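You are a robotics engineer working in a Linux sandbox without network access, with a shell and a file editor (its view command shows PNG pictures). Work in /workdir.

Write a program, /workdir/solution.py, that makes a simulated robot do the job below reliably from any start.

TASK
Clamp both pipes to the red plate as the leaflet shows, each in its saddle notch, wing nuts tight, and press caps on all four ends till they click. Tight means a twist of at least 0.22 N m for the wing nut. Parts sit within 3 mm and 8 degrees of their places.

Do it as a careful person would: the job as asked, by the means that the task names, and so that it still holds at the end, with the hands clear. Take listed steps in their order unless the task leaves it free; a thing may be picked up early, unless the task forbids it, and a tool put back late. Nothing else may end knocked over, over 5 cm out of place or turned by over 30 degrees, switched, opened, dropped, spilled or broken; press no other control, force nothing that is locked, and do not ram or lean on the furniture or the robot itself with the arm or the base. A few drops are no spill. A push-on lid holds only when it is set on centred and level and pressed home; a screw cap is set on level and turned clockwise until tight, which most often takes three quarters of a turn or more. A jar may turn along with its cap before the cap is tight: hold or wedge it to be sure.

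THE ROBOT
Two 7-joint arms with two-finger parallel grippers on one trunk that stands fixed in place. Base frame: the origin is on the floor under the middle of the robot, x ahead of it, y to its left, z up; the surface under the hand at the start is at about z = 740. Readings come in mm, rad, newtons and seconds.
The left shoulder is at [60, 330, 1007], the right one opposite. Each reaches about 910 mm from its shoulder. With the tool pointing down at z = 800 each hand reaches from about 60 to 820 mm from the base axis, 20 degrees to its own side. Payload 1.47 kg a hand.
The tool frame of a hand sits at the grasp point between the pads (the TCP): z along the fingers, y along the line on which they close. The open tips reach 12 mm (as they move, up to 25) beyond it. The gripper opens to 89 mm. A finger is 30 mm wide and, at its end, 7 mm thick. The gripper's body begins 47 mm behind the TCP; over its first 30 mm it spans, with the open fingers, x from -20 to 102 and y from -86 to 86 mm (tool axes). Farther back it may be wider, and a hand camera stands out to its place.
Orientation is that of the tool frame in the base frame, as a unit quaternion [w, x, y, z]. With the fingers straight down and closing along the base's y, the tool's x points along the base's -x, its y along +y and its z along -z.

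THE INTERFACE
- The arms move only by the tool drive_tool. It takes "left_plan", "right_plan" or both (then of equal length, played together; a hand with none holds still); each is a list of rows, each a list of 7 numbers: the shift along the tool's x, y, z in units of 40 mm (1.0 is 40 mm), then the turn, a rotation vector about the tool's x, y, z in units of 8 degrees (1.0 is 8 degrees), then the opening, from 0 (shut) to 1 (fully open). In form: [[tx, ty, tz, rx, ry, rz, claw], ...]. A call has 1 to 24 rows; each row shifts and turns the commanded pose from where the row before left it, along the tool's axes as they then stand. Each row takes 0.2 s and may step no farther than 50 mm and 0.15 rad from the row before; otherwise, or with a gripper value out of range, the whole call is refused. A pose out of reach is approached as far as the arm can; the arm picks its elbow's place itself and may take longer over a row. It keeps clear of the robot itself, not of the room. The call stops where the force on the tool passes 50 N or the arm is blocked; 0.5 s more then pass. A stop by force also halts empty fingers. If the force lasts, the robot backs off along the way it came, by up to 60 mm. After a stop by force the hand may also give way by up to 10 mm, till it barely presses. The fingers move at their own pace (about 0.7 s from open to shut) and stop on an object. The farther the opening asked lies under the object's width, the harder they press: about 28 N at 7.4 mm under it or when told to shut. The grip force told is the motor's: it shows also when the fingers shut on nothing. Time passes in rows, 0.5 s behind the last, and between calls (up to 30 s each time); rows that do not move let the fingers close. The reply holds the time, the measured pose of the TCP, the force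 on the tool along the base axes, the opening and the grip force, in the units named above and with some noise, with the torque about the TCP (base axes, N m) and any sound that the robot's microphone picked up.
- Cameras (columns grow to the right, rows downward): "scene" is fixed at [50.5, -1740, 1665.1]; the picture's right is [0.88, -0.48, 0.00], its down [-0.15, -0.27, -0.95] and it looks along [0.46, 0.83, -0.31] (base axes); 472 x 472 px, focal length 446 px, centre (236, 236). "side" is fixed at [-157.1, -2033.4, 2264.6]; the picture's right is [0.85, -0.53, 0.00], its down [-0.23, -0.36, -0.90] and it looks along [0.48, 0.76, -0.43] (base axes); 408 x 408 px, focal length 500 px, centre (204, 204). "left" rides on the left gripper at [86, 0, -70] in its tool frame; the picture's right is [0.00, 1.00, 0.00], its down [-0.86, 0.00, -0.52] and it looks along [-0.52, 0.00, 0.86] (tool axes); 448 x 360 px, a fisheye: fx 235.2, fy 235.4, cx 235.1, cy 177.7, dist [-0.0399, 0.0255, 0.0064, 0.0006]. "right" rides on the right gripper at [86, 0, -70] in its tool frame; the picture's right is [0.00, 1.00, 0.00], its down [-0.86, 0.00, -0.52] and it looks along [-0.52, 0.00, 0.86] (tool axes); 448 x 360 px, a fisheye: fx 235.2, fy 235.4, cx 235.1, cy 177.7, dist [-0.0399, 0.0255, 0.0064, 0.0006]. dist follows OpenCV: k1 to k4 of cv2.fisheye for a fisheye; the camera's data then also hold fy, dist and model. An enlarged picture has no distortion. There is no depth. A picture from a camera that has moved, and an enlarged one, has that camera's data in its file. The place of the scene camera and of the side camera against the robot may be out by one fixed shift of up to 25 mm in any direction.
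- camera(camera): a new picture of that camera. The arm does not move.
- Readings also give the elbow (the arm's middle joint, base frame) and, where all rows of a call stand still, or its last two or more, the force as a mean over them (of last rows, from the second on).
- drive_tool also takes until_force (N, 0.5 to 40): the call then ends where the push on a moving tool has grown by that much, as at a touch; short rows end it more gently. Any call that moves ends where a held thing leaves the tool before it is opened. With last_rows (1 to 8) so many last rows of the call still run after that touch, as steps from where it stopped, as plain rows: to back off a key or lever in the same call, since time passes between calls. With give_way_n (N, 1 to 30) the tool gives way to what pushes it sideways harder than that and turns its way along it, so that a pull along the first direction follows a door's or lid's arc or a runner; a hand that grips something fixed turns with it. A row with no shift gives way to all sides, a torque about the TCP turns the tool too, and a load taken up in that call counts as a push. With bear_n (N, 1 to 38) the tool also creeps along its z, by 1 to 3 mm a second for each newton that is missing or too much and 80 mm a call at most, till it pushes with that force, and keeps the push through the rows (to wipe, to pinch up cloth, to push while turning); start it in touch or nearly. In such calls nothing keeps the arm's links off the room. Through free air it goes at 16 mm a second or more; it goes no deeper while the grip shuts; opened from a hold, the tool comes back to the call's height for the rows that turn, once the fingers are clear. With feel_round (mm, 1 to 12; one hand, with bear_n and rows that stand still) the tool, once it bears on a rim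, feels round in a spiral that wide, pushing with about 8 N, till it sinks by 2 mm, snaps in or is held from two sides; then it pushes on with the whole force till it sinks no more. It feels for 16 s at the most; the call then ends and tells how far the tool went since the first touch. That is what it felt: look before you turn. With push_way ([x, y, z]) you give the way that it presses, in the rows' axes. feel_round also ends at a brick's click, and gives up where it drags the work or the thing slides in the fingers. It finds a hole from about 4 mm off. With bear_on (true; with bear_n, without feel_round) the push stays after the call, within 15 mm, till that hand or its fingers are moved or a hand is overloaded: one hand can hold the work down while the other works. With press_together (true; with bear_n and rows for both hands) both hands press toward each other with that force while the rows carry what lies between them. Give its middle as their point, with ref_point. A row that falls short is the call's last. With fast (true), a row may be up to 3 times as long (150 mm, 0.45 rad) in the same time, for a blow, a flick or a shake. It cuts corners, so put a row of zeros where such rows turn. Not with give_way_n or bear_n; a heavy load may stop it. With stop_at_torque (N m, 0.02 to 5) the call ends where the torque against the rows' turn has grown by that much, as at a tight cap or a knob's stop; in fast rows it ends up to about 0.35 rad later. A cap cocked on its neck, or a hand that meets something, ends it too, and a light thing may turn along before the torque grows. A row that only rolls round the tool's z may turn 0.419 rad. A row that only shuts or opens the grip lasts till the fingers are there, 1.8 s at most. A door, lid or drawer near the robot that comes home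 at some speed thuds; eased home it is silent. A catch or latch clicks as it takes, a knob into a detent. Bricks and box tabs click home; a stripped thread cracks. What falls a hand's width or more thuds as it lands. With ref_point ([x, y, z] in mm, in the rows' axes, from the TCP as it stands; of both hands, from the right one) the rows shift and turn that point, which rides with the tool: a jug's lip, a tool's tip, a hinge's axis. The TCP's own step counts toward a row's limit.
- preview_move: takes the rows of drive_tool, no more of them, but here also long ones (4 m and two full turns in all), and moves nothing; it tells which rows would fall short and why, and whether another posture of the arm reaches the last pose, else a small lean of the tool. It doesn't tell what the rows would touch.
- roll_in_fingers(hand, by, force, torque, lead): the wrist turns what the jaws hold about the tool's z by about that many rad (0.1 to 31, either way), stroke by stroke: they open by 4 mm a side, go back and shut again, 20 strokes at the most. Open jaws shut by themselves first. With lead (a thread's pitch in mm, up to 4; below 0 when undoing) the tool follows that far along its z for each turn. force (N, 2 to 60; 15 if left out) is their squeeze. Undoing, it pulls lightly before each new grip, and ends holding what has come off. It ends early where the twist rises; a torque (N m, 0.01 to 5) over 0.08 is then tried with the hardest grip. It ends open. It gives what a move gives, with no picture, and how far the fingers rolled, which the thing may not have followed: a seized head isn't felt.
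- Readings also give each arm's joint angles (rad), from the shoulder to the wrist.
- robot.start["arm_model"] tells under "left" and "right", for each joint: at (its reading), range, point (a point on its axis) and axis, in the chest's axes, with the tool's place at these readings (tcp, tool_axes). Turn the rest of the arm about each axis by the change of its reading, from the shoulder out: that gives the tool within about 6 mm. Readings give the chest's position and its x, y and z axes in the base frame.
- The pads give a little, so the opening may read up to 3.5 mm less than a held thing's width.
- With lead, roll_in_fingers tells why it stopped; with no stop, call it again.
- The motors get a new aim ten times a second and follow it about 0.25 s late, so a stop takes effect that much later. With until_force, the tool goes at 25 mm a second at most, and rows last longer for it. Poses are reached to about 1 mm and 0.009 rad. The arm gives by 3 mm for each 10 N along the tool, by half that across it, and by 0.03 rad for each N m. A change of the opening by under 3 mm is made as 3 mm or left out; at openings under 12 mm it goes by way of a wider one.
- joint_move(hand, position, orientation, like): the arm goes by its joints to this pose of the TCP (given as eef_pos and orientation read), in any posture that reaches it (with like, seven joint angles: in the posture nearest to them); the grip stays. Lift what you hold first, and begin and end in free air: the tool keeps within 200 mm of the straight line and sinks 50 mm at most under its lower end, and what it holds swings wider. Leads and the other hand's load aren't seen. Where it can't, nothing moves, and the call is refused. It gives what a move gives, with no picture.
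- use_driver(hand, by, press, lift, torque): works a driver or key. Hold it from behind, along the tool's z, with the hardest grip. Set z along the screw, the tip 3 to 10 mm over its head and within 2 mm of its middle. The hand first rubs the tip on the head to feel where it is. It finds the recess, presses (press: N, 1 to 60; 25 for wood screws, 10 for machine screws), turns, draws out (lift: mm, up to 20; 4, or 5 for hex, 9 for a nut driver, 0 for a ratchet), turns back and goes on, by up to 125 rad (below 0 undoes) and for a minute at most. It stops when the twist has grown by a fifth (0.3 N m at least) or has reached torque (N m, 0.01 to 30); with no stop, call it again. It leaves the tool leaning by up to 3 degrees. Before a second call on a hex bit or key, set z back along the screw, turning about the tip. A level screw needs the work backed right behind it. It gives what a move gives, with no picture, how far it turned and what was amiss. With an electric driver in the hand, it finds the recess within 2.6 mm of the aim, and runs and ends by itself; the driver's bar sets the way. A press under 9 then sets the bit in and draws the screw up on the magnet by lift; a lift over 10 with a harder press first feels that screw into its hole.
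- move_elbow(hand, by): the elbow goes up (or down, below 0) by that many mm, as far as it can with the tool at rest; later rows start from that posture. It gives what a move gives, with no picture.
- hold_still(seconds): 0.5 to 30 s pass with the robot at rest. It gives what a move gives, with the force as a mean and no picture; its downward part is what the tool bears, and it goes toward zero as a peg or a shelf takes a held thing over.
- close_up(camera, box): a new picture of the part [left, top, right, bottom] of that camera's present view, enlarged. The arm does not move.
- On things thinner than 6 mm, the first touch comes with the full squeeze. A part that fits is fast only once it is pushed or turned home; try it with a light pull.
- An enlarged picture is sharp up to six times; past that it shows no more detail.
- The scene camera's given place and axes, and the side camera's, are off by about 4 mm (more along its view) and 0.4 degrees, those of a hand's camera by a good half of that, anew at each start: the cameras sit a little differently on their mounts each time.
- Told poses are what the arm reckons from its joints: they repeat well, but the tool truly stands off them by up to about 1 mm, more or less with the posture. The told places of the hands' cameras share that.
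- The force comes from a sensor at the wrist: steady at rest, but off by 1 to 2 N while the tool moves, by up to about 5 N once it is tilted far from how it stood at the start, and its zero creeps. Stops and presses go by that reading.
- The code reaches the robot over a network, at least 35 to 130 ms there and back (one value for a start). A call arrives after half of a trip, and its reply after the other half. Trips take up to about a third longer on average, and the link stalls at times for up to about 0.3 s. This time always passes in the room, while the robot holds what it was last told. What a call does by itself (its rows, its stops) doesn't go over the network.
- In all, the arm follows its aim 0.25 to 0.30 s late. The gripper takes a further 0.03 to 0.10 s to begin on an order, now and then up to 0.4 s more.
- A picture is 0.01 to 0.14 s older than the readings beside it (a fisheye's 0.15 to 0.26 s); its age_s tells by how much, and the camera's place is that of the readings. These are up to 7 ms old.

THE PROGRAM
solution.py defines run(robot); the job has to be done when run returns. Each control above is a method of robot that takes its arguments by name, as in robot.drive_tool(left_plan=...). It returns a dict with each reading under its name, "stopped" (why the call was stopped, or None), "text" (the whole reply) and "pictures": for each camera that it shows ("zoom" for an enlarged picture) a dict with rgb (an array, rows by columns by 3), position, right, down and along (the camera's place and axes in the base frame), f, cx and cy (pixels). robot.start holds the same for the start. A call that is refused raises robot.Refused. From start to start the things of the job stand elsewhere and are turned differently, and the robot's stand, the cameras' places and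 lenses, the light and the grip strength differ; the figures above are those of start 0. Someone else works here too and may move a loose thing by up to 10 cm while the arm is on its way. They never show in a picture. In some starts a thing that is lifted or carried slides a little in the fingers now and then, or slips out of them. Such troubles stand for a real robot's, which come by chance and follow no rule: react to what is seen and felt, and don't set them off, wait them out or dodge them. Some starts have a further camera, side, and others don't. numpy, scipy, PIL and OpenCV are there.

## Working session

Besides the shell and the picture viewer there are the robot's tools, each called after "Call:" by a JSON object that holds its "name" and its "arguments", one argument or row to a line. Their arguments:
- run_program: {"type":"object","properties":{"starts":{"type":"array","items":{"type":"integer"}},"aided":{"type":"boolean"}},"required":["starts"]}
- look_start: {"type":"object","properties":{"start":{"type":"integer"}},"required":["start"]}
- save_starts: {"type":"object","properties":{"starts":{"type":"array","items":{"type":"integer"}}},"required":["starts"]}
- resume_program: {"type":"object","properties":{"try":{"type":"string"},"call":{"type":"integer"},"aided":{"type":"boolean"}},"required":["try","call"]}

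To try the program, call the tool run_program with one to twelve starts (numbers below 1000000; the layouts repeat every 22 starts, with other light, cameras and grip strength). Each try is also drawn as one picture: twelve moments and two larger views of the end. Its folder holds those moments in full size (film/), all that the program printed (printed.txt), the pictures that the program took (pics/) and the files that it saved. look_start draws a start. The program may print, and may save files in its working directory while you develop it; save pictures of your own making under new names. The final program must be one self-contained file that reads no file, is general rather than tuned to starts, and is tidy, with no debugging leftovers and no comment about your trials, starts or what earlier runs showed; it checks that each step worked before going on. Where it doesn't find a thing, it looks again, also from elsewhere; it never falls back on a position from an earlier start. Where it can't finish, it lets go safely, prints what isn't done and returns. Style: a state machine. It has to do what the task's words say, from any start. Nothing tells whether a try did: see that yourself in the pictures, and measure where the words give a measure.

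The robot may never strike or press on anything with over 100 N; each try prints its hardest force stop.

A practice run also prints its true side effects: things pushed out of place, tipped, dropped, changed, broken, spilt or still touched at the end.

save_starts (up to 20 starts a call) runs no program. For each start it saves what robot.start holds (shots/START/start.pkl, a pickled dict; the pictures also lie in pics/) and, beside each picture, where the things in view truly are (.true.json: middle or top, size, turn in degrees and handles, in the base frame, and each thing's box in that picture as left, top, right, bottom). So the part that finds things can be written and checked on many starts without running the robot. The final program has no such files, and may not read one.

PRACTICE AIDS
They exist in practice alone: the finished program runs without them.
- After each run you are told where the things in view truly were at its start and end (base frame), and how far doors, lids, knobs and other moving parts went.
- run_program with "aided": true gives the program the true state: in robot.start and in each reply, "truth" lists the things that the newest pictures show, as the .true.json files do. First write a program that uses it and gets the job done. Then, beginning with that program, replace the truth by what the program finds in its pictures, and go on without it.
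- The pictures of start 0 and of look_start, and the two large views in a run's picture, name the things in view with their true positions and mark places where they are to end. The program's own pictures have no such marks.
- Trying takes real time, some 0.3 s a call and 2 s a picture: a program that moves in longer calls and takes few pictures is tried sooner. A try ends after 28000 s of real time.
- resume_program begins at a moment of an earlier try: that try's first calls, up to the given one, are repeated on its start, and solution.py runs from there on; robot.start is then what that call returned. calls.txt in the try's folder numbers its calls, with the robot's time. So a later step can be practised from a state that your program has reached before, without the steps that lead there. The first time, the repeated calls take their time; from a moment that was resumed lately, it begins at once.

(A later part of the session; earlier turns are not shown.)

```bash
cd /workdir; cat src/d_kinds.py
```

```text
# ---------------------------------------------------------------- the kinds of parts

# The doubt in a part's shift and turn.
ON_A_LEVEL = (6, 6, 1, 1e-6, 1e-6, 0.15)
ANYHOW = (5, 5, 5, 0.2, 0.2, 0.2)


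def over_plate(plate, point, margin=0.0):
    return bool((np.abs(carry(inv(plate), point)[:2]) < np.array([87.6, 135.1]) + margin).all())


def patches(plan, mask, area):
    """The middles of the mask's patches of about that area; a patch of two or three times as much is split."""
    labels, count = ndimage.label(mask > 0.5)
    shares = np.bincount(labels.ravel(), minlength=count + 1) * plan.cell ** 2 / area
    middles = []
    for label in 1 + np.flatnonzero((shares[1:] > 0.3) & (shares[1:] < 3.5)):
        points = plan.points[labels == label]
        along = points @ np.linalg.eigh(np.cov(points.T))[1][:, -1]
        pieces = np.array_split(points[along.argsort()], max(1, int(shares[label] + 0.25)))
        middles += [piece.mean(axis=0) for piece in pieces]
    return middles


def bearing(vector):
    return np.arctan2(vector[1], vector[0])


def unit(vector):
    return np.asarray(vector, float) / norm(vector)


def distinct(items, alike):
    """The items, without those that are like an earlier one."""
    kept = []
    for item in items:
        if not any(alike(item, other) for other in kept):
            kept.append(item)
            yield item


class Kind:
    """What a kind of part looks like, how it comes to rest and where it can be gripped."""

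    name = ''
    shapes = []
    colour = ''
    area = 0.0
    rests = [(np.eye(4), np.pi)]    # poses on a level surface, each with the turn after which it looks the same
    pinches = []                    # lines along which the fingers can close on it: middle, direction, width
    least_score = 0.6
    spacing = 25.0                  # the least distance between two such parts
    rack_height, least_wood = 0.0, 1.0          # how high it lies on the rack, and how much wood then shows round it
    view_height, view_ahead = 170.0, 25.0       # where the camera goes for a close look

    def __init__(self):
        self.cloud = wireframe([solid for shape in self.shapes for solid in shape.solids])
        self.marks = self.shapes                # the shapes whose outline is sharp against the table
        self.telling = corners(self.shapes)     # what has to show for the part to be spotted

    @property
    def radius(self):
        return np.linalg.norm(corners(self.marks) - self.middle(np.eye(4)), axis=1).max()

    def middle(self, pose):
        return corners(self.marks, pose).mean(axis=0)

    def underside(self, pose):
        return corners(self.shapes, pose)[:, 2].min()

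    def ground(self, view, point):
        """The point of the plate, the rack or the table on which a thing seen at the point would lie."""
        plate = view.arm.plate
        wood = sample(view.mask('yellow'), view.project(point + np.r_[ring(22), ring(30)])).mean() > self.least_wood
        on_plate = over_plate(plate, along_sight(view, point, at(plate)[2]), -2)
        level, half = at(plate)[2] if on_plate else view.arm.table + self.rack_height * wood, self.middle(self.rests[0][0])[2]
        return along_sight(view, point, level + half) - (0, 0, half)

    def spot(self, plan):
        """Rough poses of such parts in the plan, each with a score."""
        found = []
        for middle in patches(plan, plan.mask(self.colour), self.area):
            ground = self.ground(plan.view, middle)
            found.append(max((recognise(plan.view, self.colour, ground, 14, self.shapes, raised(rest, ground[2]),
                                        np.arange(0, period, 10 * DEG)) for rest, period in self.rests),
                             key=lambda entry: entry[0]))
        return [(score, pose) for score, pose in found if score > self.least_score]

    def variants(self, pose):
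        """The poses that a part spotted in that pose may really have."""
        return [pose]

    def seek(self, views, near, known, close):
        """Likely poses of such a part that lies anyhow near the point, best first."""
        if close:
            found = hunt(views, self.shapes, self.colour, near, 12, near[2] + np.arange(-12, 13, 4), attitudes(22.5 * DEG), known, 64)
        else:
            found = hunt(views, self.shapes, self.colour, near, 115, views[0].arm.table + np.arange(4, 85, 8), attitudes(36 * DEG), known, 100)
        dev_note('seek', *[score for score, _ in found[:3]])
        return [self.righted(pose) for score, pose in found if score > 0.45]

    def measure(self, views, guess):
        """The exact pose of a part that lies anyhow, and how well it matches the views."""
        middle = shift(*self.middle(np.eye(4)))
        pose, support = fit([shape.moved(inv(middle)) for shape in self.marks], views, guess @ middle, ANYHOW, (5, 3, 1.5, 1))
        return self.righted(pose @ inv(middle)), support

    def righted(self, pose):
        """The same pose, told with the z axis as high as the part's symmetry allows."""
        return pose

    def settled(self, pose):
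        """Roughly the pose that the part takes when it is let go while touching a level."""
        pose = self.righted(pose)
        if tilt(pose) > UPRIGHT:
            return pose
        return shift(*at(pose)[:2], self.underside(pose) - self.underside(np.eye(4))) @ turn(z=heading(pose))

    def seats(self, place):
        """The poses in which the part can be set on its place."""
        return [place, place @ turn(z=np.pi)]

    def clasps(self, pose):
        """Further grips, from several sides, for a part that lies askew or hemmed in."""
        grips = []
        for (point, direction, width), side in itertools.product(self.pinches, (1, -1)):
            across, point = side * pose[:3, :3] @ unit(direction), carry(pose, point)
            slope = np.arcsin(np.clip(across[2], -1, 1))
            if abs(slope) < 42 * DEG:
                hand = upright(point, bearing(across) - np.pi / 2) @ turn(x=-slope)
                for lean, offset, depth in itertools.product((0, 25, 45, -18), (0, -7, 7, -11, 11), (6, 2.5)):
                    tool = hand @ turn(y=lean * DEG) @ shift(-offset, 0, depth - tip_reach(width))
                    short = max(0.0, self.underside(pose) + 2.2 - lowest(tool, width)) / -tool[2, 2]
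                    if depth - short > (0 if depth > 5 else 2.4):
                        cost = 2 + abs(slope) / (12 * DEG) + abs(lean) / 15 + abs(offset) / 4 + (6 - depth + short) / 2
                        grips.append(Grip(inv(pose) @ tool @ shift(z=-short), width, cost))
        return grips


class Saddle(Kind):
    colour = 'green'
    area = 2500.0
    pinches = [((0, y, 6.8), direction, width) for y, direction, width in (
        (0, (0, 1, 0), 67.7), (0, (1, 0, 0), 30.2), (22, (1, 0, 0), 30.2), (-22, (1, 0, 0), 30.2), (0, (0, 0, 1), 13.6))]

    def __init__(self, name, notches_up):
        self.name, self.notches_up = name, notches_up
        self.shapes = [saddle_shape().moved(np.eye(4) if notches_up else shift(z=SADDLE_HEIGHT) @ turn(y=np.pi))]
        super().__init__()

    def stripes(self, view, pose):
        """How unevenly the top is lit along its length: notches show as stripes."""
        along = np.linspace(-28, 28, 57)
        lines = [carry(pose, np.c_[np.full(57, x), along, np.full(57, 12.0)]) for x in (-8, 8)]
        light = np.mean([sample(view.layer('light'), view.project(line)) for line in lines], axis=0)
        return np.std(light - np.polyval(np.polyfit(along, light, 2), along)) / light.mean()

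    def spot(self, plan):
        return [(score, pose) for score, pose in super().spot(plan)
                if (self.stripes(plan.view, pose) > 0.027) == self.notches_up]

    def grips(self, pose):
        top = (0, 0, SADDLE_HEIGHT)
        ends = [grasp(top, yaw, 67.7, 11, offset, cost=abs(offset) / 5) for yaw in (0, np.pi) for offset in (0, -9, 9)]
        return ends + [grasp(top, yaw, 30.2, 11 if self.notches_up else 5.5, offset, cost=1 + abs(offset) / 5)
                       for yaw in (-np.pi / 2, np.pi / 2) for offset in (0, -10, 10, -20, 20)]


class Nut(Kind):
    name = 'wing nut'
    shapes = [nut_shape()]
    colour = 'yellow'
    area = 420.0
    on_hub, on_wings = (shift(z=z) @ turn(y=slant * DEG) @ shift(z=-10) for z, slant in ((7.5, 92), (6.8, 122)))
    rests = [(on_hub, 2 * np.pi), (np.eye(4), np.pi)]
    pinches = [((0, 0, 15), (0, 1, 0), 38.6), ((0, 0, 4), (1, 0, 0), 16.4), ((0, 0, 5.6), (0, 0, 1), 15.6)]
    least_score = 0.45
    spacing = 16.0

    def variants(self, pose):
        if tilt(pose) < UPRIGHT:
            return [pose]
        ground = shift(*carry(pose, (0, 0, 10))[:2], self.underside(pose) + 0.5) @ turn(z=bearing(pose[:3, 2]))
        return [ground @ self.on_hub, ground @ self.on_wings]

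    def grips(self, pose):
        """Standing, it is taken by the flats of its wings; lying flat, across its outline or by the foot of its hub."""
        if tilt(pose) < UPRIGHT:
            return [grasp((0, 0, 20), yaw, 4.4, 5.5) for yaw in (np.pi / 2, -np.pi / 2)]
        if abs(pose[2, 1]) > 0.15 or abs(pose[2, 2]) > 0.6:
            return []
        pose, lie = (pose if pose[2, 0] < 0 else pose @ turn(z=np.pi)), pose
        yaw, outline = bearing(pose[:3, 2]) + np.pi, self.shapes[0].corners * (0, 1, 1)
        tips = self.underside(pose) + 2.6
        grips = [grasp((*carry(pose, (0, 0, 10))[:2], tips), yaw + flip, 20, 0, offset, cost=3 + abs(offset) / 5)
                 for flip in (-np.pi / 2, np.pi / 2) for offset in (0, -9, 9)]
        grips += [grasp((*at(pose)[:2], tips), yaw + flip, 16.8, 0, offset, cost=16) for flip, offset in ((0, 10.5), (np.pi, -10.5))]
        for skew in np.array([0, 12, -12, 24, -24, 55, -55, 72, -72]) * DEG:
            across, along = np.array([0, np.cos(skew), np.sin(skew)]), np.array([0, -np.sin(skew), np.cos(skew)])
            a, b = outline[np.argsort(outline @ across)[[0, -1]]]
            stagger = abs((b - a) @ along) / 2
            middle = (*carry(pose, (a + b) / 2)[:2], tips)
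            grips += [grasp(middle, bearing(pose[:3, :3] @ along) + flip, (b - a) @ across, 0, offset,
                            cost=abs(offset + 5) / 5 + stagger)
                      for flip in (np.pi, 0) for offset in (-5, -10, 3, 7, 11) if abs(offset) + stagger < 13.5]
        return [grip._replace(tool=inv(lie) @ grip.tool) for grip in grips]

    def seats(self, place):
        return [raised(place, STUD_TOP - STACK_TOP) @ turn(z=yaw * DEG) for yaw in range(0, 360, 45)]


class Cap(Kind):
    """Its frame lies in its middle, with x toward the open end."""

    name = 'cap'
    shapes = [Shape('yellow', [carry(ALONG_X, rod(10.3, -9.8, 9.8))])]
    colour = 'cap'
    area = 480.0
    rests = [(shift(z=10.5), np.pi)]
    pinches = [((0, 0, 0), direction, 21) for direction in ((0, 1, 0), (0, 1, 1), (0, 0, 1), (0, -1, 1), (1, 0, 0))]
    rack_height, least_wood = 6.5, 0.45

    def spot(self, plan):
        """Which end is open does not show from above; until it is seen, it is taken to be the far one."""
        return [(score, pose if pose[0, 0] > 0 else pose @ turn(z=np.pi)) for score, pose in super().spot(plan)]

    def right_way_round(self, view, pose):
        """Whether the end that faces the camera is open or shut as the pose has it."""
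        end = np.sign((at(view.pose) - at(pose)) @ pose[:3, 0])
        rim = agreement([Shape('any', [carry(ALONG_X, ring(8, 10 * end))])], view, pose)
        dev_note('mouth', end, rim)
        return (rim > 0.35) == (end > 0)

    def righted(self, pose):
        return pose @ turn(x=np.arctan2(-pose[2, 1], pose[2, 2]))

    def grips(self, pose):
        return [grasp((0, 0, 0), yaw, 21, 5.5, offset) for yaw, offset in ((0, -9.5), (np.pi, 9.5))]

    def seats(self, place):
        return [place]


class Cover(Kind):
    name = 'cover plate'
    shapes = [Shape('any', [slab(15, 34.3, 0, COVER_HEIGHT)])]
    colour = 'plain'
    pinches = [((0, y, COVER_HEIGHT / 2), direction, width) for y, direction, width in (
        (0, (0, 1, 0), 68.6), (0, (1, 0, 0), 30), (22, (1, 0, 0), 30), (-22, (1, 0, 0), 30), (0, (0, 0, 1), 4.5))]
    rack_height, least_wood = 15.5, 0.04

    def __init__(self):
        super().__init__()
        self.marks = [Shape('any', [outline]) for outline in (slab(14.85, 34.05, COVER_HEIGHT, COVER_HEIGHT),
                                                              ring(4.7, COVER_HEIGHT))]

    def spot(self, plan):
        """Steel may look like the table, so a cover is found by its dark hole and its straight edges."""
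        view = plan.view
        light = np.log(plan.redraw(view.layer('light')) + 0.02)
        hole = cv2.GaussianBlur(light, (0, 0), 7 / plan.cell) - cv2.GaussianBlur(light, (0, 0), 2 / plan.cell)
        peaks = (hole == ndimage.maximum_filter(hole, 9)) & (hole > 0.15) & plan.valid
        plain, found = view.mask('plain'), []
        for point in plan.points[peaks]:
            ground = shift(*self.ground(view, point))
            rim = view.project(self.middle(ground) + ring(10))
            shade = sample(view.layer('light'), np.r_[view.project([self.middle(ground)]), rim])
            if sample(plain, rim).mean() > 0.85 and shade[0] < 0.8 * shade[1:].min():
                poses = [ground @ turn(z=yaw) for yaw in np.arange(0, 180, 3) * DEG]
                found.append(max(((self.edged(view, pose), pose) for pose in poses), key=lambda entry: entry[0]))
        return [(score, pose) for score, pose in found if score > self.least_score]

    def edged(self, view, pose):
        """How clearly the picture changes across the edges of a cover in that pose."""
        points = [(x, y, COVER_HEIGHT) for x in (-15, 15) for y in np.linspace(-30, 30, 11)]
        points += [(x, y, COVER_HEIGHT) for y in (-34.3, 34.3) for x in np.linspace(-11, 11, 4)]
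        outward = np.array(points) * (np.abs(points) >= (15, 34, np.inf)) / (15, 34.3, 1)
        shades = np.array([[sample(channel, view.project(carry(pose, points + outward * offset)))
                            for channel in cv2.split(view.balanced())] for offset in (-3, -1, 1, 3)])
        return float(np.minimum(np.abs(shades[1:] - shades[0]).mean(axis=1).max(axis=0) / 0.25, 1).mean())

    def righted(self, pose):
        return pose if pose[2, 2] > 0 else pose @ shift(z=COVER_HEIGHT) @ turn(y=np.pi)

    def grips(self, pose):
        return [grasp((0, 0, COVER_HEIGHT), quarters * np.pi / 2, 30 if quarters % 2 else 68.6, depth,
                      cost=quarters % 2 + 2 * (6 - depth)) for quarters in range(4) for depth in (6, 3.7)]


class Pipe(Kind):
    spacing = 2000.0
    view_height, view_ahead = 270.0, 70.0

    def __init__(self, name, half_span, depth, bend, holds):
        self.name, self.half_span, self.depth, self.holds = name, half_span, depth, holds
        self.shapes = pipe_shapes(half_span, depth, bend)
        super().__init__()
        self.marks = self.shapes[:1]
        self.telling = block((-10, 70), (-half_span - 16, half_span + 16), (0,))

    def hexagons(self, pose):
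        return carry(pose, [(0, self.half_span, 0), (0, -self.half_span, 0)])

    def pairs(self, brass):
        """The poses that put the pipe's hexagons on two of the points."""
        return [shift(*(a + b) / 2) @ turn(z=bearing(b - a) - np.pi / 2) @ turn(x=np.arcsin(unit(b - a)[2]))
                for a, b in itertools.permutations(brass, 2) if abs(norm(b - a) - 2 * self.half_span) < 7]

    def spot(self, plan):
        """A pipe is a pair of brass hexagons, the right way apart, with a shiny leg behind each."""
        view = plan.view
        brass = [along_sight(view, point, view.arm.table + 13) for point in patches(plan, plan.mask('yellow'), 450)]
        poses = [raised(pose, -2) @ turn(y=3 / self.depth) for pose in self.pairs(brass)]
        found = [(min(self.shiny(view, pose, side) for side in (-1, 1)), pose) for pose in poses]
        return [(score, pose) for score, pose in found if score > self.least_score]

    def shiny(self, view, pose, side):
        """The share of a leg that shows brighter than what lies beside it."""
        across = np.arange(-16, 17, 2.0)
        points = carry(pose, [(x, side * self.half_span + y, 0) for x in np.linspace(15, 100, 10) for y in across])
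        shade = sample(view.layer('steel'), view.project(points)).reshape(10, -1)
        seen = view.shows(points).reshape(10, -1).all(axis=1)
        shines = shade[:, 3:-3].max(axis=1) > 1.25 * np.maximum(shade[:, 0], shade[:, -1])
        return shines[seen].sum() / max(seen.sum(), 4)

    def seek(self, views, near, known, close):
        """The hexagons are found in space first, and then the slope of the legs."""
        table, others, brass = views[0].arm.table, cKDTree(known), []
        masks = [cv2.GaussianBlur(view.mask('yellow'), (0, 0), 6 * view.focal[0] / norm(at(view.pose) - near)) for view in views]
        for view in views:
            plan = Plan(view, table + 35, near[:2] - 220, near[:2] + 220, 1.5)
            for point in patches(plan, plan.mask('yellow'), 400):
                sight = along_sight(view, point, table + np.arange(8, 100.0)[:, None])
                votes = np.mean([sample(mask, other.project(sight)) for other, mask in zip(views, masks)], axis=0)
                brass.append((votes.max(), sight[votes.argmax()]))
        brass = [point for votes, point in sorted(brass, key=lambda entry: -entry[0])
                 if votes > 0.4 and others.query(point)[0] > 12]
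        poses = [pose @ turn(y=slope * DEG) for pose in self.pairs(list(distinct(brass, lambda a, b: norm(a - b) < 12)))
                 for slope in range(-30, 31, 3)]
        found = [(np.mean([agreement(self.shapes[1:], view, pose, 3) for view in views]), pose)
                 for pose in poses if self.underside(pose) > table - 6]
        found.sort(key=lambda entry: -entry[0])
        dev_note('seek', len(brass), *[float(score) for score, _ in found[:3]])
        return [pose for score, pose in found]

    def measure(self, views, guess):
        return fit(self.shapes, views, guess, (4, 4, 4, 0.05, 0.05, 0.05), (4, 2, 1))

    def grips(self, pose):
        return [grasp((x, side * self.half_span, 0), np.pi, 16, 7, lean=lean * DEG, cost=cost)
                for side in (1, -1) for cost, x in enumerate(self.holds) for lean in (0, 15, 30)]

    def seats(self, place):
        return [place]


UPRIGHT = 35 * DEG      # tilted less, a part falls back onto its foot
LOWER, UPPER = Saddle('lower saddle', True), Saddle('upper saddle', False)
INNER, OUTER = Pipe('inner pipe', 65, 140, 30, (36,)), Pipe('outer pipe', 105, 180.6, 48, (110, 32))
COVER, NUT, CAP = Cover(), Nut(), Cap()
PIPES = (INNER, OUTER)
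KINDS = (INNER, OUTER, LOWER, UPPER, COVER, CAP, NUT)


class Part:
    """A part in a pose, spotted from that far away; view is the close picture that it was measured in."""

    def __init__(self, kind, pose, distance=0.0, view=None):
        self.kind, self.pose, self.distance, self.view = kind, pose, distance, view

    @property
    def cloud(self):
        return carry(self.pose, self.kind.cloud)

    @property
    def middle(self):
        return self.kind.middle(self.pose)

    def seen_by(self, arm):
        return self.view is not None and self.view.arm is arm


# A kind of part and its place on the plate.
Step = namedtuple('Step', 'kind place')

PIPE_PLACE = shift(-117.5, 0, 17)
CAP_HOME = -18.7        # from the middle of a hexagon to that of its cap
CLEAR_THE_WAY = Step(None, None)
STEPS = ([Step(LOWER, raised(stud, PAD_TOP)) for stud in STUDS]
         + [Step(INNER, PIPE_PLACE), Step(OUTER, PIPE_PLACE)]
         + [Step(UPPER, raised(stud, STACK_TOP - COVER_HEIGHT - SADDLE_HEIGHT)) for stud in STUDS]
         + [Step(COVER, raised(stud, STACK_TOP - COVER_HEIGHT)) for stud in STUDS]
         + [Step(NUT, raised(stud, STACK_TOP)) for stud in STUDS]
         + [Step(CAP, PIPE_PLACE @ shift(CAP_HOME, y)) for y in (105, 65, -65, -105)])
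FINISHED_CLOUD = np.vstack([carry(step.place, step.kind.cloud) for step in STEPS])
```

```bash
cd /workdir; cat src/e_bench.py
```

```text
# ---------------------------------------------------------------- the bench

TABLE_TINT = (0.9, 1.0, 1.06)
TRAVEL_HEIGHT = 125.0
LEAFLET_CLOUD = grid((0, 150), (-212, 212), 0, 6) @ [[1, 0, 260 / 150], [0, 1, 0], [0, 0, 1]]


def find_plate(view):
    """A rough pose of the plate from the red patch in the view; its size tells its height."""
    level = 766.0
    for _ in range(2):
        plan = Plan(view, level, (350, -350), (850, 350), 2.0)
        patch = plan.largest(plan.mask('red') > 0.5)[:, :2].astype(np.float32)
        if len(patch) < 5000:
            return None
        middle, sides, angle = cv2.minAreaRect(patch)
        scale = 270.2 / max(sides)
        eye = at(view.pose)
        centre = eye + (np.r_[middle, level] - eye) * scale
        level = centre[2]
    if abs(min(sides) * scale - 177) > 10:
        return None
    return shift(*centre) @ turn(z=(angle * DEG + np.pi / 4) % (np.pi / 2) - np.pi / 4)


def find_leaflet(view):
    """The pose of the middle of the leaflet's foot, from the white margin along it."""
    margin = [Shape('paper', [block((0, 15), (-212, 212), (0,))])]
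    score, foot = recognise(view, 'paper', carry(view.arm.plate, (150, 0, 0)), np.array([110, 250]), margin,
                            shift(z=view.arm.table), np.arange(-16, 17, 2) * DEG, 3.0)
    return foot if score > 0.15 else None


def calibrate(arm, plate, height):
    """Measure the plate and the camera's true seat on the hand, from pictures of the plate and the fingers."""
    views = []
    for twist in (130, 45, -45, -130):
        point = carry(plate, (-20, 0, height))
        arm.move(arm.within_reach(upright(point, arm.easy_yaw(point) + arm.side * twist * DEG)))
        views.append(arm.zoom(corners(PLATE, plate)))
    plate, _ = fit(PLATE, views[:1], plate, (10, 10, 10, 1e-6, 1e-6, 0.05), (12, 6, 3))
    arm.move(upright(carry(plate, (-60, arm.side * 330, 175)), np.pi))
    sightings = list(itertools.product(views, PLATE))
    for opening in (60, 25):
        arm.grip(opening)
        arm.rest()
        fingers = finger_shape(arm.opening)
        sightings.append((arm.zoom(carry(arm.aim, fingers.corners[fingers.corners[:, 2] > -5]), 12), fingers))

    def unpack(x):
        return MOUNT @ shift(*x[:3]) @ turn(*x[3:6]), nudge(plate, np.r_[x[6:9], 0, 0, x[9]])

    def placing(x):
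        mount, pose = unpack(x)
        return [inv(mount) if shape.colour == 'dark' else inv(view.tool @ mount) @ pose for view, shape in sightings]

    x, support = align(sightings, placing, (4, 4, 6, 0.01, 0.01, 0.01, 10, 10, 10, 0.03), (8, 5, 3, 2, 1.2, 1))
    if support < 0.45:
        raise Trouble('the pictures of the plate and the fingers do not agree')
    arm.mount, arm.plate = unpack(x)


def off_sight(view, point, others):
    """How near the line of sight through the point passes to the nearest of the others."""
    eye = at(view.pose)
    return np.linalg.norm(np.cross(others - eye, (point - eye) / norm(point - eye)), axis=1).min()


class Bench:
    """What is known to lie on the table, and the ways over it."""

    def __init__(self, robot):
        self.arms = self.left, self.right = Arm(robot, 'left'), Arm(robot, 'right')
        self.leaflet = None
        self.rack = np.zeros((0, 3))
        self.loose = []
        self.mounted = []
        self.failed_grips = []

    @property
    def plate(self):
        return self.left.plate

    @property
    def table(self):
        return self.left.table

    def assembly(self):
        return np.vstack([carry(self.plate, PLATE_CLOUD), self.leaflet] + [part.cloud for part in self.mounted])

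    def obstacles(self, besides=None):
        return np.vstack([self.assembly(), self.rack] + [part.cloud for part in self.loose if part is not besides])

    def parts(self, kind):
        return [part for part in self.loose if part.kind is kind]

    def in_the_way(self, part):
        """Whether the part has to be moved while it can still be gripped."""
        room = cKDTree(carry(self.plate, FINISHED_CLOUD)[:, :2]).query(part.middle[:2])[0]
        return room < {NUT: 60 if tilt(part.pose) > UPRIGHT else 38, COVER: 42, UPPER: 42}.get(part.kind, 0)

    def nearest_arm(self, point):
        return self.left if point[1] > 0 else self.right

    def free_spots(self, besides, room):
        """Points of the table with so much room round them, now and when the job is done."""
        spots = carry(self.plate, grid((-190, 60), (-480, 480), -PLATE_HEIGHT, 20))
        taken = [self.obstacles(besides), carry(self.plate, FINISHED_CLOUD)]
        taken += [carry(pipe.pose, grid((0, 140), (-65, 65), 0, 20)) for pipe in self.parts(INNER) + self.parts(OUTER)]
        return spots[cKDTree(np.vstack(taken)[:, :2]).query(spots[:, :2])[0] > room]

    def acquaint(self, arm, height):
        """Let the arm find the plate and calibrate its camera."""
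        for x, y, z in ((600, 110, 1070), (540, 0, 1040), (650, 220, 1060)):
            arm.move(arm.within_reach(upright((x, arm.side * y, z), np.pi)), opening=FULL_OPENING)
            view = arm.look()
            plan = Plan(view, 740, (400, -300), (700, 300), 4.0)
            arm.grey = np.float32(np.median(plan.redraw(view.rgb)[plan.valid & (plan.mask('red') < 0.1)], axis=0) / TABLE_TINT)
            view.layers.clear()
            plate = find_plate(view)
            if plate is not None:
                return calibrate(arm, plate, height)
        raise Trouble('the plate was not found')

    def locate_leaflet(self, arm):
        for x, y in ((-30, 0), (-60, 80), (0, -80)):
            point = carry(arm.plate, (x, y, 310))
            arm.move(arm.within_reach(upright(point, arm.easy_yaw(point) - arm.side * 130 * DEG)), opening=FULL_OPENING)
            foot = find_leaflet(arm.look())
            if foot is not None:
                self.leaflet = carry(foot, LEAFLET_CLOUD)
                return
        raise Trouble('the leaflet was not found')

    def travel(self, arm, goal, load=None, opening=None):
        """Take the hand, and the points of its load, to the goal: over all parts and round the leaflet."""
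        hang = 0 if load is None else max(at(pose)[2] - carry(pose, load)[:, 2].min() - 30 for pose in (arm.aim, goal))
        height = max(self.table + TRAVEL_HEIGHT + max(hang, 0), min(at(arm.aim)[2], at(goal)[2]))
        up, over = (at_height(pose, max(height, at(pose)[2])) for pose in (arm.aim, goal))
        poses, paper = arm.between(up, over, 12), cKDTree(self.leaflet)
        near = any(clearance(pose, FULL_OPENING, self.leaflet) < 12
                   or load is not None and paper.query(carry(pose, load))[0].min() < 15 for pose in poses)
        front = self.leaflet[:, 0].min() - 90
        way = [up] + [shift(x=min(0, front - at(pose)[0])) @ pose for pose in (up, over) if near] + [over]
        if load is None:
            arm.move(*way, goal, opening=opening)
        else:
            poses = arm.path(way, 20, up)
            points = np.r_[load, wireframe([block(*box.T) for box in hand_boxes(arm.opening)])]
            heights = ndimage.maximum_filter1d(self.least_heights(poses, points), 3)
            heights[-1] = max(heights[-1], at(goal)[2])
            arm.move(*map(at_height, poses, heights), goal, step=22)

    def least_heights(self, poses, points):
        """How low each tool pose may lie for the points to clear everything; a load kept low cannot fall far."""
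        def cells(points):
            return tuple(np.clip((points[:, :2] + (0, 1000)) / 4, 0, 499).astype(int).T)

        things = self.obstacles()
        unboxed = [part.cloud[:, 2].max() for part in self.loose if part.kind is not CAP]
        tops = np.full((500, 500), min(max(unboxed, default=self.table), self.table + 25))
        np.maximum.at(tops, cells(things), things[:, 2])
        tops = ndimage.maximum_filter(tops, 9) + 10
        return np.array([at(pose)[2] + (tops[cells(carry(pose, points))] - carry(pose, points)[:, 2]).max() for pose in poses])

    def park(self, arm):
        if not arm.parked:
            self.travel(arm, arm.home)
            arm.unwind()

    def retire(self, arm):
        """Open the hand, draw it back from wherever it is, and park it."""
        if not arm.parked:
            arm.grip(arm.opening + 8)
            back = arm.aim @ shift(z=-30)
            arm.follow(arm.path([back, at_height(back, max(at(back)[2], self.table + 180))], 20))
            arm.aim = arm.measured()
            with contextlib.suppress(Trouble):
                self.travel(arm, arm.home)
            arm.unwind()

    def call(self, arm):
        """Make room for the arm."""
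        self.park(self.right if arm is self.left else self.left)

    def hover(self, arm, goal):
        """Bring the open hand as near to the goal as its reach and the leaflet allow."""
        self.call(arm)
        goal = arm.within_reach(goal)
        while clearance(goal, FULL_OPENING, self.leaflet) < 15:
            goal = shift(-10) @ goal
        self.travel(arm, goal, opening=FULL_OPENING)

    def overlook(self, arm, point, height):
        """Bring the camera to that height over the point, with the hand on the robot's side of it."""
        self.hover(arm, upright((point[0] - at(MOUNT)[0], point[1], self.table + height + at(MOUNT)[2]), np.pi))

    def circle(self, arm, point, span):
        """Pictures from three sides of all that lies within span of the point."""
        sighted, views = carry(MOUNT, (0, 0, np.clip(2.3 * span, 215, 420))), []
        for twist in np.copysign(115 * DEG, arm.twist(arm.aim)) * np.array([1, 0, -1]):
            self.hover(arm, upright(point, arm.easy_yaw(point) + twist) @ shift(*-sighted))
            views.append(arm.zoom([point], span))
        return views

    def find(self, kind, near, guesses):
        """A part that lies anyhow near the point, or None. The guesses are poses to be tried first."""
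        arm, known = self.nearest_arm(near), self.lookalike_edges(kind.shapes[0].colour)

        def rough_poses():
            yield from guesses
            yield from kind.seek(self.circle(arm, near, kind.radius + 115), near, known, close=False)

        for guess in itertools.islice(distinct(rough_poses(), lambda a, b: norm(kind.middle(a) - kind.middle(b)) < 20), 3):
            middle = kind.middle(guess)
            views = self.circle(arm, middle, kind.radius + 25)
            poses = distinct([guess] + kind.seek(views, middle, known, close=True),
                             lambda a, b: gap(a, b)[0] < 8 and gap(a, b)[1] < 25 * DEG)
            fits = [kind.measure(views, pose) for pose in itertools.islice(poses, 8)]
            dev_note('fits', *[f'{support:.2f}' for _, support in fits])
            for pose, support in sorted(fits, key=lambda entry: -entry[1])[:1]:
                others = [part.middle for part in self.loose + self.mounted if part.kind not in PIPES]
                if support > 0.45 and all(norm(other - kind.middle(pose)) > 6 for other in others):
                    return Part(kind, pose, view=views[1])
        return None

    def lookalike_edges(self, colour):
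        """Points on the known things that show edges in that colour."""
        points = [self.leaflet, self.rack] + [carry(self.plate, PLATE_EDGES)] * (colour == 'any')
        return np.vstack(points + [wireframe(shape.moved(part.pose).solids) for part in self.loose + self.mounted
                                   for shape in part.kind.shapes if colour in ('any', shape.colour)])

    def survey(self, turn_number):
        """Look the whole table over; each turn does so from other places."""
        x, y = at(self.plate)[:2] + ((0, 0), (-40, 50), (30, -50))[turn_number % 3]
        for arm in sorted(self.arms, key=lambda arm: arm.parked):
            for ahead, aside in ((140, 130), (-40, 110), (-40, 370), (140, 370)):
                self.overlook(arm, (x + ahead, y + arm.side * aside), 335)
                self.notice(arm.look())
        if not len(self.rack):
            self.rack = np.vstack([self.rack] + [carry(at_height(part.pose, self.table), grid((-31, 31), (-31, 31), 6.5, 5))
                                                 for part in self.parts(CAP) + self.parts(COVER)])

    def notice(self, view, kinds=KINDS, close=False):
        """Add the parts that show in the view; a close view also tells which ones are gone."""
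        eye = at(view.pose)
        reach = 1.3 * (eye[2] - self.table)
        plan = Plan(view, self.table + 10, np.maximum(eye[:2] - reach, (230, -720)), eye[:2] + (reach / 3, reach), 1.5)
        if close:
            self.loose = [part for part in self.loose if norm((eye - part.middle)[:2]) > 0.6 * reach
                          or not view.shows(carry(part.pose, part.kind.telling), 8).all()]
        for kind in kinds:
            for _, pose in sorted(kind.spot(plan), key=lambda entry: -entry[0]):
                hidden = not view.shows(carry(pose, kind.telling), 8).all()
                part = Part(kind, pose, norm(eye - at(pose)) + 300 * hidden)
                same = [other for other in self.loose if norm(other.middle - part.middle)
                        < (kind.spacing if other.kind is kind else min(kind.spacing, other.kind.spacing, 25))]
                if (all(type(other.kind) is type(kind) and part.distance < other.distance - 5 for other in same)
                        and off_sight(view, part.middle, self.lookalikes(kind)) > 14):
                    self.loose = [other for other in self.loose if other not in same] + [part]
        others = cKDTree(self.lookalikes(NUT))
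        self.loose = [part for part in self.loose if part.kind is not NUT or others.query(part.middle)[0] > 20]

    def lookalikes(self, kind):
        """Points on things that might be mistaken for a loose part of that kind."""
        points = [self.leaflet] + [carry(self.plate @ stud, block((0,), (0,), range(0, 50, 7))) for stud in STUDS]
        points += [part.middle for part in self.mounted]
        if kind is NUT:
            points += [part.middle + ring(14, -8, 8) for part in self.parts(CAP)]
        if kind in (NUT, CAP):
            points += [part.kind.hexagons(part.pose) for part in self.loose + self.mounted if part.kind in PIPES]
            points += [part.kind.hexagons(part.pose @ shift(CAP_HOME)) for part in self.mounted if part.kind in PIPES]
        return np.vstack(points)
```

```bash
cd /workdir; cat src/f_plan.py src/dev.py src/off.py src/t.py my/mk.sh src/x5.py
```

```text
# ---------------------------------------------------------------- choosing grips

# An arm's grip on a part, approached with the fingers slack wider than the part.
Hold = namedtuple('Hold', 'arm grip slack cost')
# The holds to take a part with, the pose to bring it to, and the state that does so.
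Move = namedtuple('Move', 'holds goal state')

STAND_OFF = 36.0
PIPE_TILT = 70 * DEG


def swung_up(hold, pose):
    """Poses that swing the inner pipe's held leg up round the other: so tipped, it does not turn in one hand."""
    side = np.sign(at(hold.grip.tool)[1])
    free_leg = shift(y=-side * INNER.half_span)
    return [pose @ free_leg @ turn(x=angle) @ inv(free_leg)
            for angle in np.linspace(side * 4 * DEG, side * PIPE_TILT - np.arcsin(pose[2, 1]), 9)]


class Planner:
    """The ways to move a loose part toward its place on the plate or, without a place, out of the way."""

    def __init__(self, bench, part, place=None):
        self.bench, self.part, self.kind, self.place = bench, part, part.kind, place
        self.obstacles = bench.obstacles(part)

    def moves(self):
        """All of them, best first."""
        pose = self.part.pose
        if self.place is not None and (tilt(pose) < UPRIGHT or self.kind in PIPES):
            yield from self.direct(pose)[:6]
        for grips in (self.kind.grips, self.kind.clasps):
            holds = self.holds(pose, grips(pose))
            if self.kind in PIPES:
                yield from itertools.islice(self.slides(holds), 4)
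                continue
            if tilt(pose) > 8 * DEG:
                yield from itertools.islice(self.tippings(holds), 8)
            yield from itertools.islice(self.relays(holds), 4)

    def room(self, tool, *openings):
        """How near the hand comes to the table or an obstacle."""
        return min(min(clearance(tool, opening, self.obstacles), 7 * (lowest(tool, opening) - self.bench.table + 1))
                   for opening in openings)

    def holds(self, pose, grips):
        """The holds that can be taken on the part in that pose, cheapest first."""
        holds = []
        for grip in sorted(grips, key=lambda grip: grip.cost):
            tool = pose @ grip.tool
            back = tool @ shift(z=-STAND_OFF)
            approach = [tool @ shift(z=-STAND_OFF / 2), back, raised(back, 30)] if tool[2, 2] > -0.99 else []
            arms = [arm for arm in self.bench.arms if arm.strain(tool) < 1
                    and not (self.kind is OUTER and at(grip.tool)[1] * arm.side < 0)]
            failures = sum(gap(tool, other)[0] < 8 and gap(tool, other)[1] < 15 * DEG for other in self.bench.failed_grips)
            for slack in (14, 7) if arms and len(holds) < 80 else ():
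                room = self.room(tool, grip.width, grip.width + slack)
                if room > 0.8 and all(self.room(pose, grip.width + slack) > 0.8 for pose in approach):
                    cost = grip.cost + max(0, 6 - room) + (14 - slack) / 3 + 5 * failures
                    holds += [Hold(arm, grip, slack, cost + 3 * arm.strain(tool) + 3 * (not self.part.seen_by(arm)))
                              for arm in arms]
        return sorted(holds, key=lambda hold: hold.cost)

    def cost(self, hold, goal, least_room):
        """What it costs to bring the part to the goal with that hold; infinite where it cannot be done."""
        tool, width = goal @ hold.grip.tool, hold.grip.width
        if hold.arm.strain(tool) > 1 or self.room(tool, width, width + 8) < least_room:
            return np.inf
        return hold.cost + 3 * hold.arm.strain(tool)

    def direct(self, pose):
        """The ways from that pose straight to the place, best first; the outer pipe takes both hands."""
        def cost(hold, goal):
            poses = [goal] + [swung_up(hold, end)[-1] for end in (pose, goal) if self.kind is INNER]
            return max(self.cost(hold, each, 0.2) for each in poses)

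        ways = sorted(((cost(hold, goal), hold, goal) for hold in self.holds(pose, self.kind.grips(pose))
                       for goal in self.kind.seats(hold.arm.plate @ self.place)), key=lambda way: way[0])
        state = {INNER: 'lay_pipe', OUTER: 'lay_pipe', NUT: 'start_nut', CAP: 'start_cap'}.get(self.kind, 'slip_on')
        moves = [Move([hold], goal, state) for total, hold, goal in ways if total < np.inf]
        if self.kind is OUTER:
            lefts, rights = ([move for move in moves if move.holds[0].arm is arm][:2] for arm in self.bench.arms)
            return [Move(left.holds + right.holds, left.goal, state) for left in lefts for right in rights]
        return moves

    def landing(self, hold, spot, tool):
        """The pose in which the part touches down at the spot, with the tool turned as given."""
        pose = tool @ inv(hold.grip.tool)
        return shift(*(spot - (*self.kind.middle(pose)[:2], self.kind.underside(pose)))) @ pose

    def tippings(self, holds):
        """Ways to lean the hand over so that the part falls onto its foot or, if it is upside down, onto its side."""
        ways, spots = [], self.bench.free_spots(self.part, 45)
        for hold, lean in itertools.product(holds, np.arange(-15, 66, 5) * DEG):
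            tool = upright((0, 0, 0), np.pi) @ turn(y=lean)
            pose = self.landing(hold, np.zeros(3), tool)
            slant = tilt(self.kind.righted(pose))
            if lowest(pose @ hold.grip.tool, hold.grip.width) > 1:
                if slant < UPRIGHT:
                    ways.append((hold.cost + slant / (5 * DEG), hold, tool))
                elif tilt(self.part.pose) > 107 * DEG and abs(slant - 96 * DEG) < 20 * DEG:
                    ways.append((hold.cost + 20 + abs(slant - 96 * DEG) / (3 * DEG), hold, tool))
        for _, hold, tool in distinct(sorted(ways, key=lambda way: way[0]), lambda a, b: a[1].arm is b[1].arm):
            shoulder = hold.arm.shoulder
            near = [spot for spot in spots if 380 < norm(spot[:2] - shoulder) < 640]
            for spot in sorted(near, key=lambda spot: norm(spot[:2] - (430, 0)))[:160:2]:
                goals = (self.landing(hold, spot, turn(z=bearing(spot[:2] - shoulder) + swing * DEG) @ tool)
                         for swing in (45, -45, 70, -70))
                yield from itertools.islice((Move([hold], goal, 'set_down') for goal in goals
                                             if self.cost(hold, goal, 10) < np.inf), 1)

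    def relays(self, holds):
        """Ways to a free spot; a part that stands there must be able to go straight on to its place."""
        bench, onward = self.bench, self.place is not None and tilt(self.part.pose) < UPRIGHT
        spots = sorted(bench.free_spots(self.part, 50), key=lambda spot: norm(spot[:2] - (400, 0)))[:60:2]
        if onward and self.kind is not CAP and not any(over_plate(bench.plate, part.middle) for part in bench.loose):
            spots.insert(0, carry(bench.plate, (-45, 0, 0)))
        for hold, spot, yaw in itertools.product(holds[:3], spots, (np.pi, np.pi / 2, -np.pi / 2)):
            tool = self.part.pose @ hold.grip.tool
            goal = self.landing(hold, spot, turn(z=yaw - heading(tool)) @ tool)
            if self.cost(hold, goal, 2) < np.inf and (not onward or self.direct(self.kind.settled(goal))):
                yield Move([hold], goal, 'set_down')

    def slides(self, holds):
        """Ways to slide a pipe over the table to where it can be taken to its place."""
        pose, tree = self.part.pose, cKDTree(self.obstacles)
        room = min(8, tree.query(self.part.cloud)[0].min() - 1)
        ways = np.array([(x, y, 0, 0, 0, -share * heading(pose))
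                         for x in range(-90, 61, 15) for y in range(-120, 121, 15) for share in (0, 1)])
        for hold, way in itertools.product(holds[:2], sorted(ways, key=lambda way: norm(way * (1.5, 1, 0, 0, 0, 100)))):
            goal, beyond = nudge(pose, way), nudge(pose, way * (1 + 12 / max(norm(way), 1)))
            if (all(tree.query(carry(nudge(pose, way * share), self.kind.cloud[::3]))[0].min() > room
                    for share in np.linspace(0.2, 1.2, 6))
                    and self.cost(hold, beyond, 3) < np.inf and self.direct(goal) and self.direct(beyond)):
                yield Move([hold], beyond, 'slide')

    def within_joint_limits(self, move):
        """Whether the arm gets through the move from the posture that it is in."""
        hold, ends = move.holds[0], (self.part.pose, move.goal)
        if self.kind is INNER and move.state == 'lay_pipe':
            between = [swung_up(hold, pose)[-1] for pose in ends]
        else:
            between = [at_height(pose, self.bench.table + 100) for pose in ends]
        return hold.arm.reaches(*(pose @ hold.grip.tool for pose in (raised(ends[0], 100), ends[0], *between, ends[1])))


# ================================================================ DEV ONLY
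import pickle, time
np.set_printoptions(precision=2, suppress=True, linewidth=170)
TILES = []
_align = align
def tile(view, items, label=''):
    im = np.ascontiguousarray(view.rgb[:, :, ::-1])
    for shape, seen in items:
        p, n = silhouette(view, shape, seen)
        ok = view.shows(carry(view.pose @ seen, p), 0.7) if shape.colour != 'dark' else np.ones(len(p), bool)
        for q, o in zip(view.pixels(carry(seen, p)), ok):
            cv2.circle(im, tuple(np.round(q * 4).astype(int)), 3, (255, 0, 255) if o else (255, 128, 0), -1, cv2.LINE_AA, 2)
    cv2.putText(im, f'{len(TILES)} {label}', (3, 15), 0, 0.5, (0, 255, 255), 1)
    TILES.append(im)
QUIET = [False]
def align(sightings, placing, slack, reaches, within=0.6):
    x, s = _align(sightings, placing, slack, reaches, within)
    if QUIET[0] or not len(reaches): return x, s
    by = {}
    for (v, sh), seen in zip(sightings, placing(x)):
        by.setdefault(id(v), (v, []))[1].append((sh, seen))
    for v, items in by.values():
        tile(v, items, f'{s:.2f}')
    return x, s
def flush(cols=5, per=20, s=0.8):
    for k in range(0, len(TILES), per):
        ims = [cv2.resize(i, None, fx=s, fy=s, interpolation=cv2.INTER_AREA) for i in TILES[k:k + per]]
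        w = int(449 * s) + 1
        M = np.zeros((((len(ims) + cols - 1) // cols) * w, cols * w, 3), np.uint8)
        for j, i in enumerate(ims):
            r, c = divmod(j, cols); i = i[:w, :w]; M[r * w:r * w + i.shape[0], c * w:c * w + i.shape[1]] = i
        cv2.imwrite(f'tiles{k // per:02d}.png', M)
class Counter:
    def __init__(s, robot): s.robot = robot; s.n = 0; s.start = robot.start; s.Refused = robot.Refused
    def __getattr__(s, k):
        f = getattr(s.robot, k)
        def g(**kw):
            s.n += 1; r = f(**kw); s.last = r; return r
        return g
def snap(robot, cam, point, half, label=''):
    c = robot.start['pictures'][cam]; d = np.asarray(point) - c['position']
    u = c['cx'] + c['f'] * (d @ c['right']) / (d @ c['along']); v = c['cy'] + c['f'] * (d @ c['down']) / (d @ c['along'])
    a = max(25, half * c['f'] / norm(d))
    im = robot.close_up(camera=cam, box=[int(max(0, u - a)), int(max(0, v - a)), int(u + a), int(v + a)])['pictures']['zoom']['rgb'][:, :, ::-1].copy()
    cv2.putText(im, f'{len(TILES)} {label}', (3, 15), 0, 0.5, (0, 255, 255), 1); TILES.append(im)
def ft(arm, label=''):
    arm.rest(0.6); r = arm.reply
    print(label, 'F', np.array(r.get(arm.name + '_mean force', r[arm.name + '_contact_force'])), 'T', np.array(r[arm.name + '_ft_torque']).round(3).tolist(), 'w', arm.opening, 'g', r[arm.name + '_grasp_force'], 'p', at(arm.measured()))
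def show(T): return f'{at(T)} rv {rotvec(T) / DEG}'

import io
def _classes(): return {k: v for k, v in globals().items() if isinstance(v, (type, Kind)) and getattr(v, '__module__', None) == Trouble.__module__}
def dump(obj, path, robot):
    names = {id(v): k for k, v in _classes().items()}; names[id(robot)] = 'robot'
    memo = {}; table = []
    def enc(o):
        if id(o) in names: return ('@g', names[id(o)])
        if isinstance(o, tuple) and hasattr(o, '_fields'): return ('@n', type(o).__name__, [enc(v) for v in o])
        if isinstance(o, (list, tuple, set)): return ('@l', type(o).__name__, [enc(v) for v in o])
        if isinstance(o, dict): return ('@d', [(enc(k), enc(v)) for k, v in o.items() if k != 'pictures'])
        if id(type(o)) in names:
            if id(o) not in memo:
                memo[id(o)] = len(table); table.append(None)
                table[memo[id(o)]] = (type(o).__name__, {k: enc({} if k == 'layers' else v) for k, v in o.__dict__.items()})
            return ('@o', memo[id(o)])
        return ('@v', o)
    root = enc(obj); pickle.dump((root, table), open(path, 'wb'))
def restore(path, robot):
    root, table = pickle.load(open(path, 'rb')); G = globals(); objs = [object.__new__(G[n]) for n, _ in table]
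    def dec(e):
        if e[0] == '@g': return robot if e[1] == 'robot' else G[e[1]]
        if e[0] == '@n': return G[e[1]](*[dec(v) for v in e[2]])
        if e[0] == '@l': return {'list': list, 'tuple': tuple, 'set': set}[e[1]](dec(v) for v in e[2])
        if e[0] == '@d': return {dec(k): dec(v) for k, v in e[1]}
        if e[0] == '@o': return objs[e[1]]
        return e[1]
    for o, (_, d) in zip(objs, table): o.__dict__.update({k: dec(v) for k, v in d.items()})
    return dec(root)
COL = {'lower saddle': (255, 0, 0), 'upper saddle': (255, 255, 0), 'inner pipe': (255, 0, 255), 'outer pipe': (255, 0, 255), 'cover plate': (0, 0, 255), 'wing nut': (0, 255, 0), 'cap': (255, 255, 255)}
def drawn(bench, v):
    im = np.ascontiguousarray(v.rgb[:, :, ::-1])
    for part in bench.loose:
        for sh in part.kind.shapes:
            p, n = silhouette(v, sh, inv(v.pose) @ part.pose)
            for q in v.project(carry(part.pose, p)): cv2.circle(im, tuple(np.round(q).astype(int)), 1, COL[part.kind.name], -1)
    for q in v.project(bench.leaflet[::7]): cv2.circle(im, tuple(np.round(q).astype(int)), 0, (0, 128, 255), -1)
    return im

import traceback
def guarded(body):
    def run(robot):
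        robot = Counter(robot)
        try: body(robot)
        except Exception as e:
            tb = traceback.extract_tb(e.__traceback__); print('EXC', type(e).__name__, str(e)[:200], [f'{f.name}:{f.lineno}' for f in tb[-4:]])
        finally: flush(**FLUSH)
    return run
FLUSH = {}

def dev_note(*items):
    out = []; mats = [i for i in items if isinstance(i, np.ndarray) and i.shape == (4, 4)]
    for i in items:
        if isinstance(i, np.ndarray) and i.shape == (4, 4):
            if i is mats[0]: out.append(f'd {at(i) - at(mats[1])} r {rotvec(i @ inv(mats[1])) / DEG}' if len(mats) > 1 else show(i))
        elif isinstance(i, float): out.append(f'{i:.2f}')
        else: out.append(str(i))
    print('   ', ' '.join(out))
def dev_trace(e):
    if not isinstance(e, Trouble):
        print('EXC', type(e).__name__, [f'{f.name}:{f.lineno}' for f in traceback.extract_tb(e.__traceback__)[-5:]])
def drive(robot, job=None, state='set_up', stop=lambda job, state: False):
    job = job or Job(robot); k = 0
    while state != 'end' and not stop(job, state):
        if state in ('choose', 'search', 'recover'):
            dump((job, state), f'job{robot.n + BASE[0]:04d}.pkl', robot)
        if state not in ('choose', 'inspect', 'check', 'screw', 'next_step'):
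            extra = ''
            if state == 'take': extra = f"{job.part.kind.name} {at(job.part.pose).round()} tilt {tilt(job.part.pose) / DEG:.0f} {[(h.arm.name[0], int(h.grip.width), h.slack, round(float(h.cost), 1)) for h in job.move.holds]} > {job.move.state} {at(job.move.goal).round()} tilt {tilt(job.move.goal) / DEG:.0f}"
            print(f'[{robot.n + BASE[0]} t{len(TILES)}] {state} {extra}')
        t0 = time.process_time(); was = state
        state = job.advance(state)
        if time.process_time() - t0 > 25: print('    cpu', was, round(time.process_time() - t0))
        if was == 'survey': print('    counts', [len(job.bench.parts(k)) for k in KINDS])
    dump((job, state), f'job{robot.n + BASE[0]:04d}.pkl', robot)
    print('STOP', robot.n + BASE[0], state, 'steps left', len(job.steps), 'skipped', len(job.skipped))
    return job
BASE = [0]
def resumed(robot, run, call):
    BASE[0] = call
    job, state = restore(f'/workdir/runs/{run}/job{call:04d}.pkl', robot)
    for arm in job.bench.arms:
        arm.reply = robot.start
        if gap(arm.aim, arm.measured())[0] > 1: print('resumed off by', arm.name, gap(arm.aim, arm.measured())[0]); arm.aim = arm.measured()
    return job, state
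import glob,json,sys,os
sys.path.insert(0,'/workdir/my')
from mont import mont
for f in sorted(glob.glob('/workdir/src/[a-z]_*.py'))+['/workdir/src/dev.py']: exec(compile(open(f).read(),f,'exec'))
def load(path):
    c=json.load(open(path[:-4]+'.json'));c={k:(np.array(v) if isinstance(v,list) else v) for k,v in c.items()}
    c['rgb']=cv2.imread(path)[:,:,::-1].copy();return c
class Fake:
    opening=88.9;mount=MOUNT;grey=np.full(3,110,np.float32);plate=None
    def __init__(s,**k): s.__dict__.update(k)
    @property
    def table(s): return at(s.plate)[2]-PLATE_HEIGHT
exec(open('off.py').read())
for s in [int(a) for a in sys.argv[1:]]:
    b,views=restore(f'/workdir/runs/014_start{s}/bench.pkl',None)
    b.loose=[];b.failed_grips=[];t=time.time()
    for v in views[1:]: b.notice(v)
    out=[f'{s} {[len(b.parts(k)) for k in KINDS]} {time.time()-t:.0f}s']
    for step in [CLEAR_THE_WAY]*4+STEPS:
        for it in range(4):
            t=time.time()
            cands=b.parts(step.kind) if step.kind else list(filter(b.in_the_way,b.loose))
            if not cands: break
            part=min(cands,key=lambda p:norm(p.middle-(at(b.plate@step.place) if step.place is not None else at(b.plate))))
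            m=next(Planner(b,part,step.place).moves(),None); name=part.kind.name[:3]
            if m is None: out.append(f'{name}:NONE');b.loose.remove(part);break
            out.append(f"{name}:{''.join(h.arm.name[0].upper()+str(int(h.grip.width))+'c%.0f'%h.cost for h in m.holds)}"+('' if m.state not in('set_down','slide') else f'>{m.state[:2]}{at(m.goal)[:2].round().astype(int).tolist()}t{tilt(m.goal)/DEG:.0f}')+(f'({time.time()-t:.0f}s)' if time.time()-t>3 else ''))
            if m.state in('set_down','slide'):
                part.pose=part.kind.settled(m.goal) if m.state=='set_down' else m.goal
                if step.place is None: break
            else:
                b.loose.remove(part);b.mounted.append(Part(step.kind,m.goal));break
    print(' '.join(out))
#!/bin/bash
# usage: mk.sh [experiment.py]  (no argument: the final program)
cd /workdir/src
if [ -z "$1" ]; then cat [a-z]_*.py > ../solution.py; else cat [a-z]_*.py dev.py "$1" > ../solution.py; fi
python3 -c "import ast;ast.parse(open('/workdir/solution.py').read())"
@guarded
def run(robot):
    drive(robot, stop=lambda job, state: job.troubles >= 3)
```

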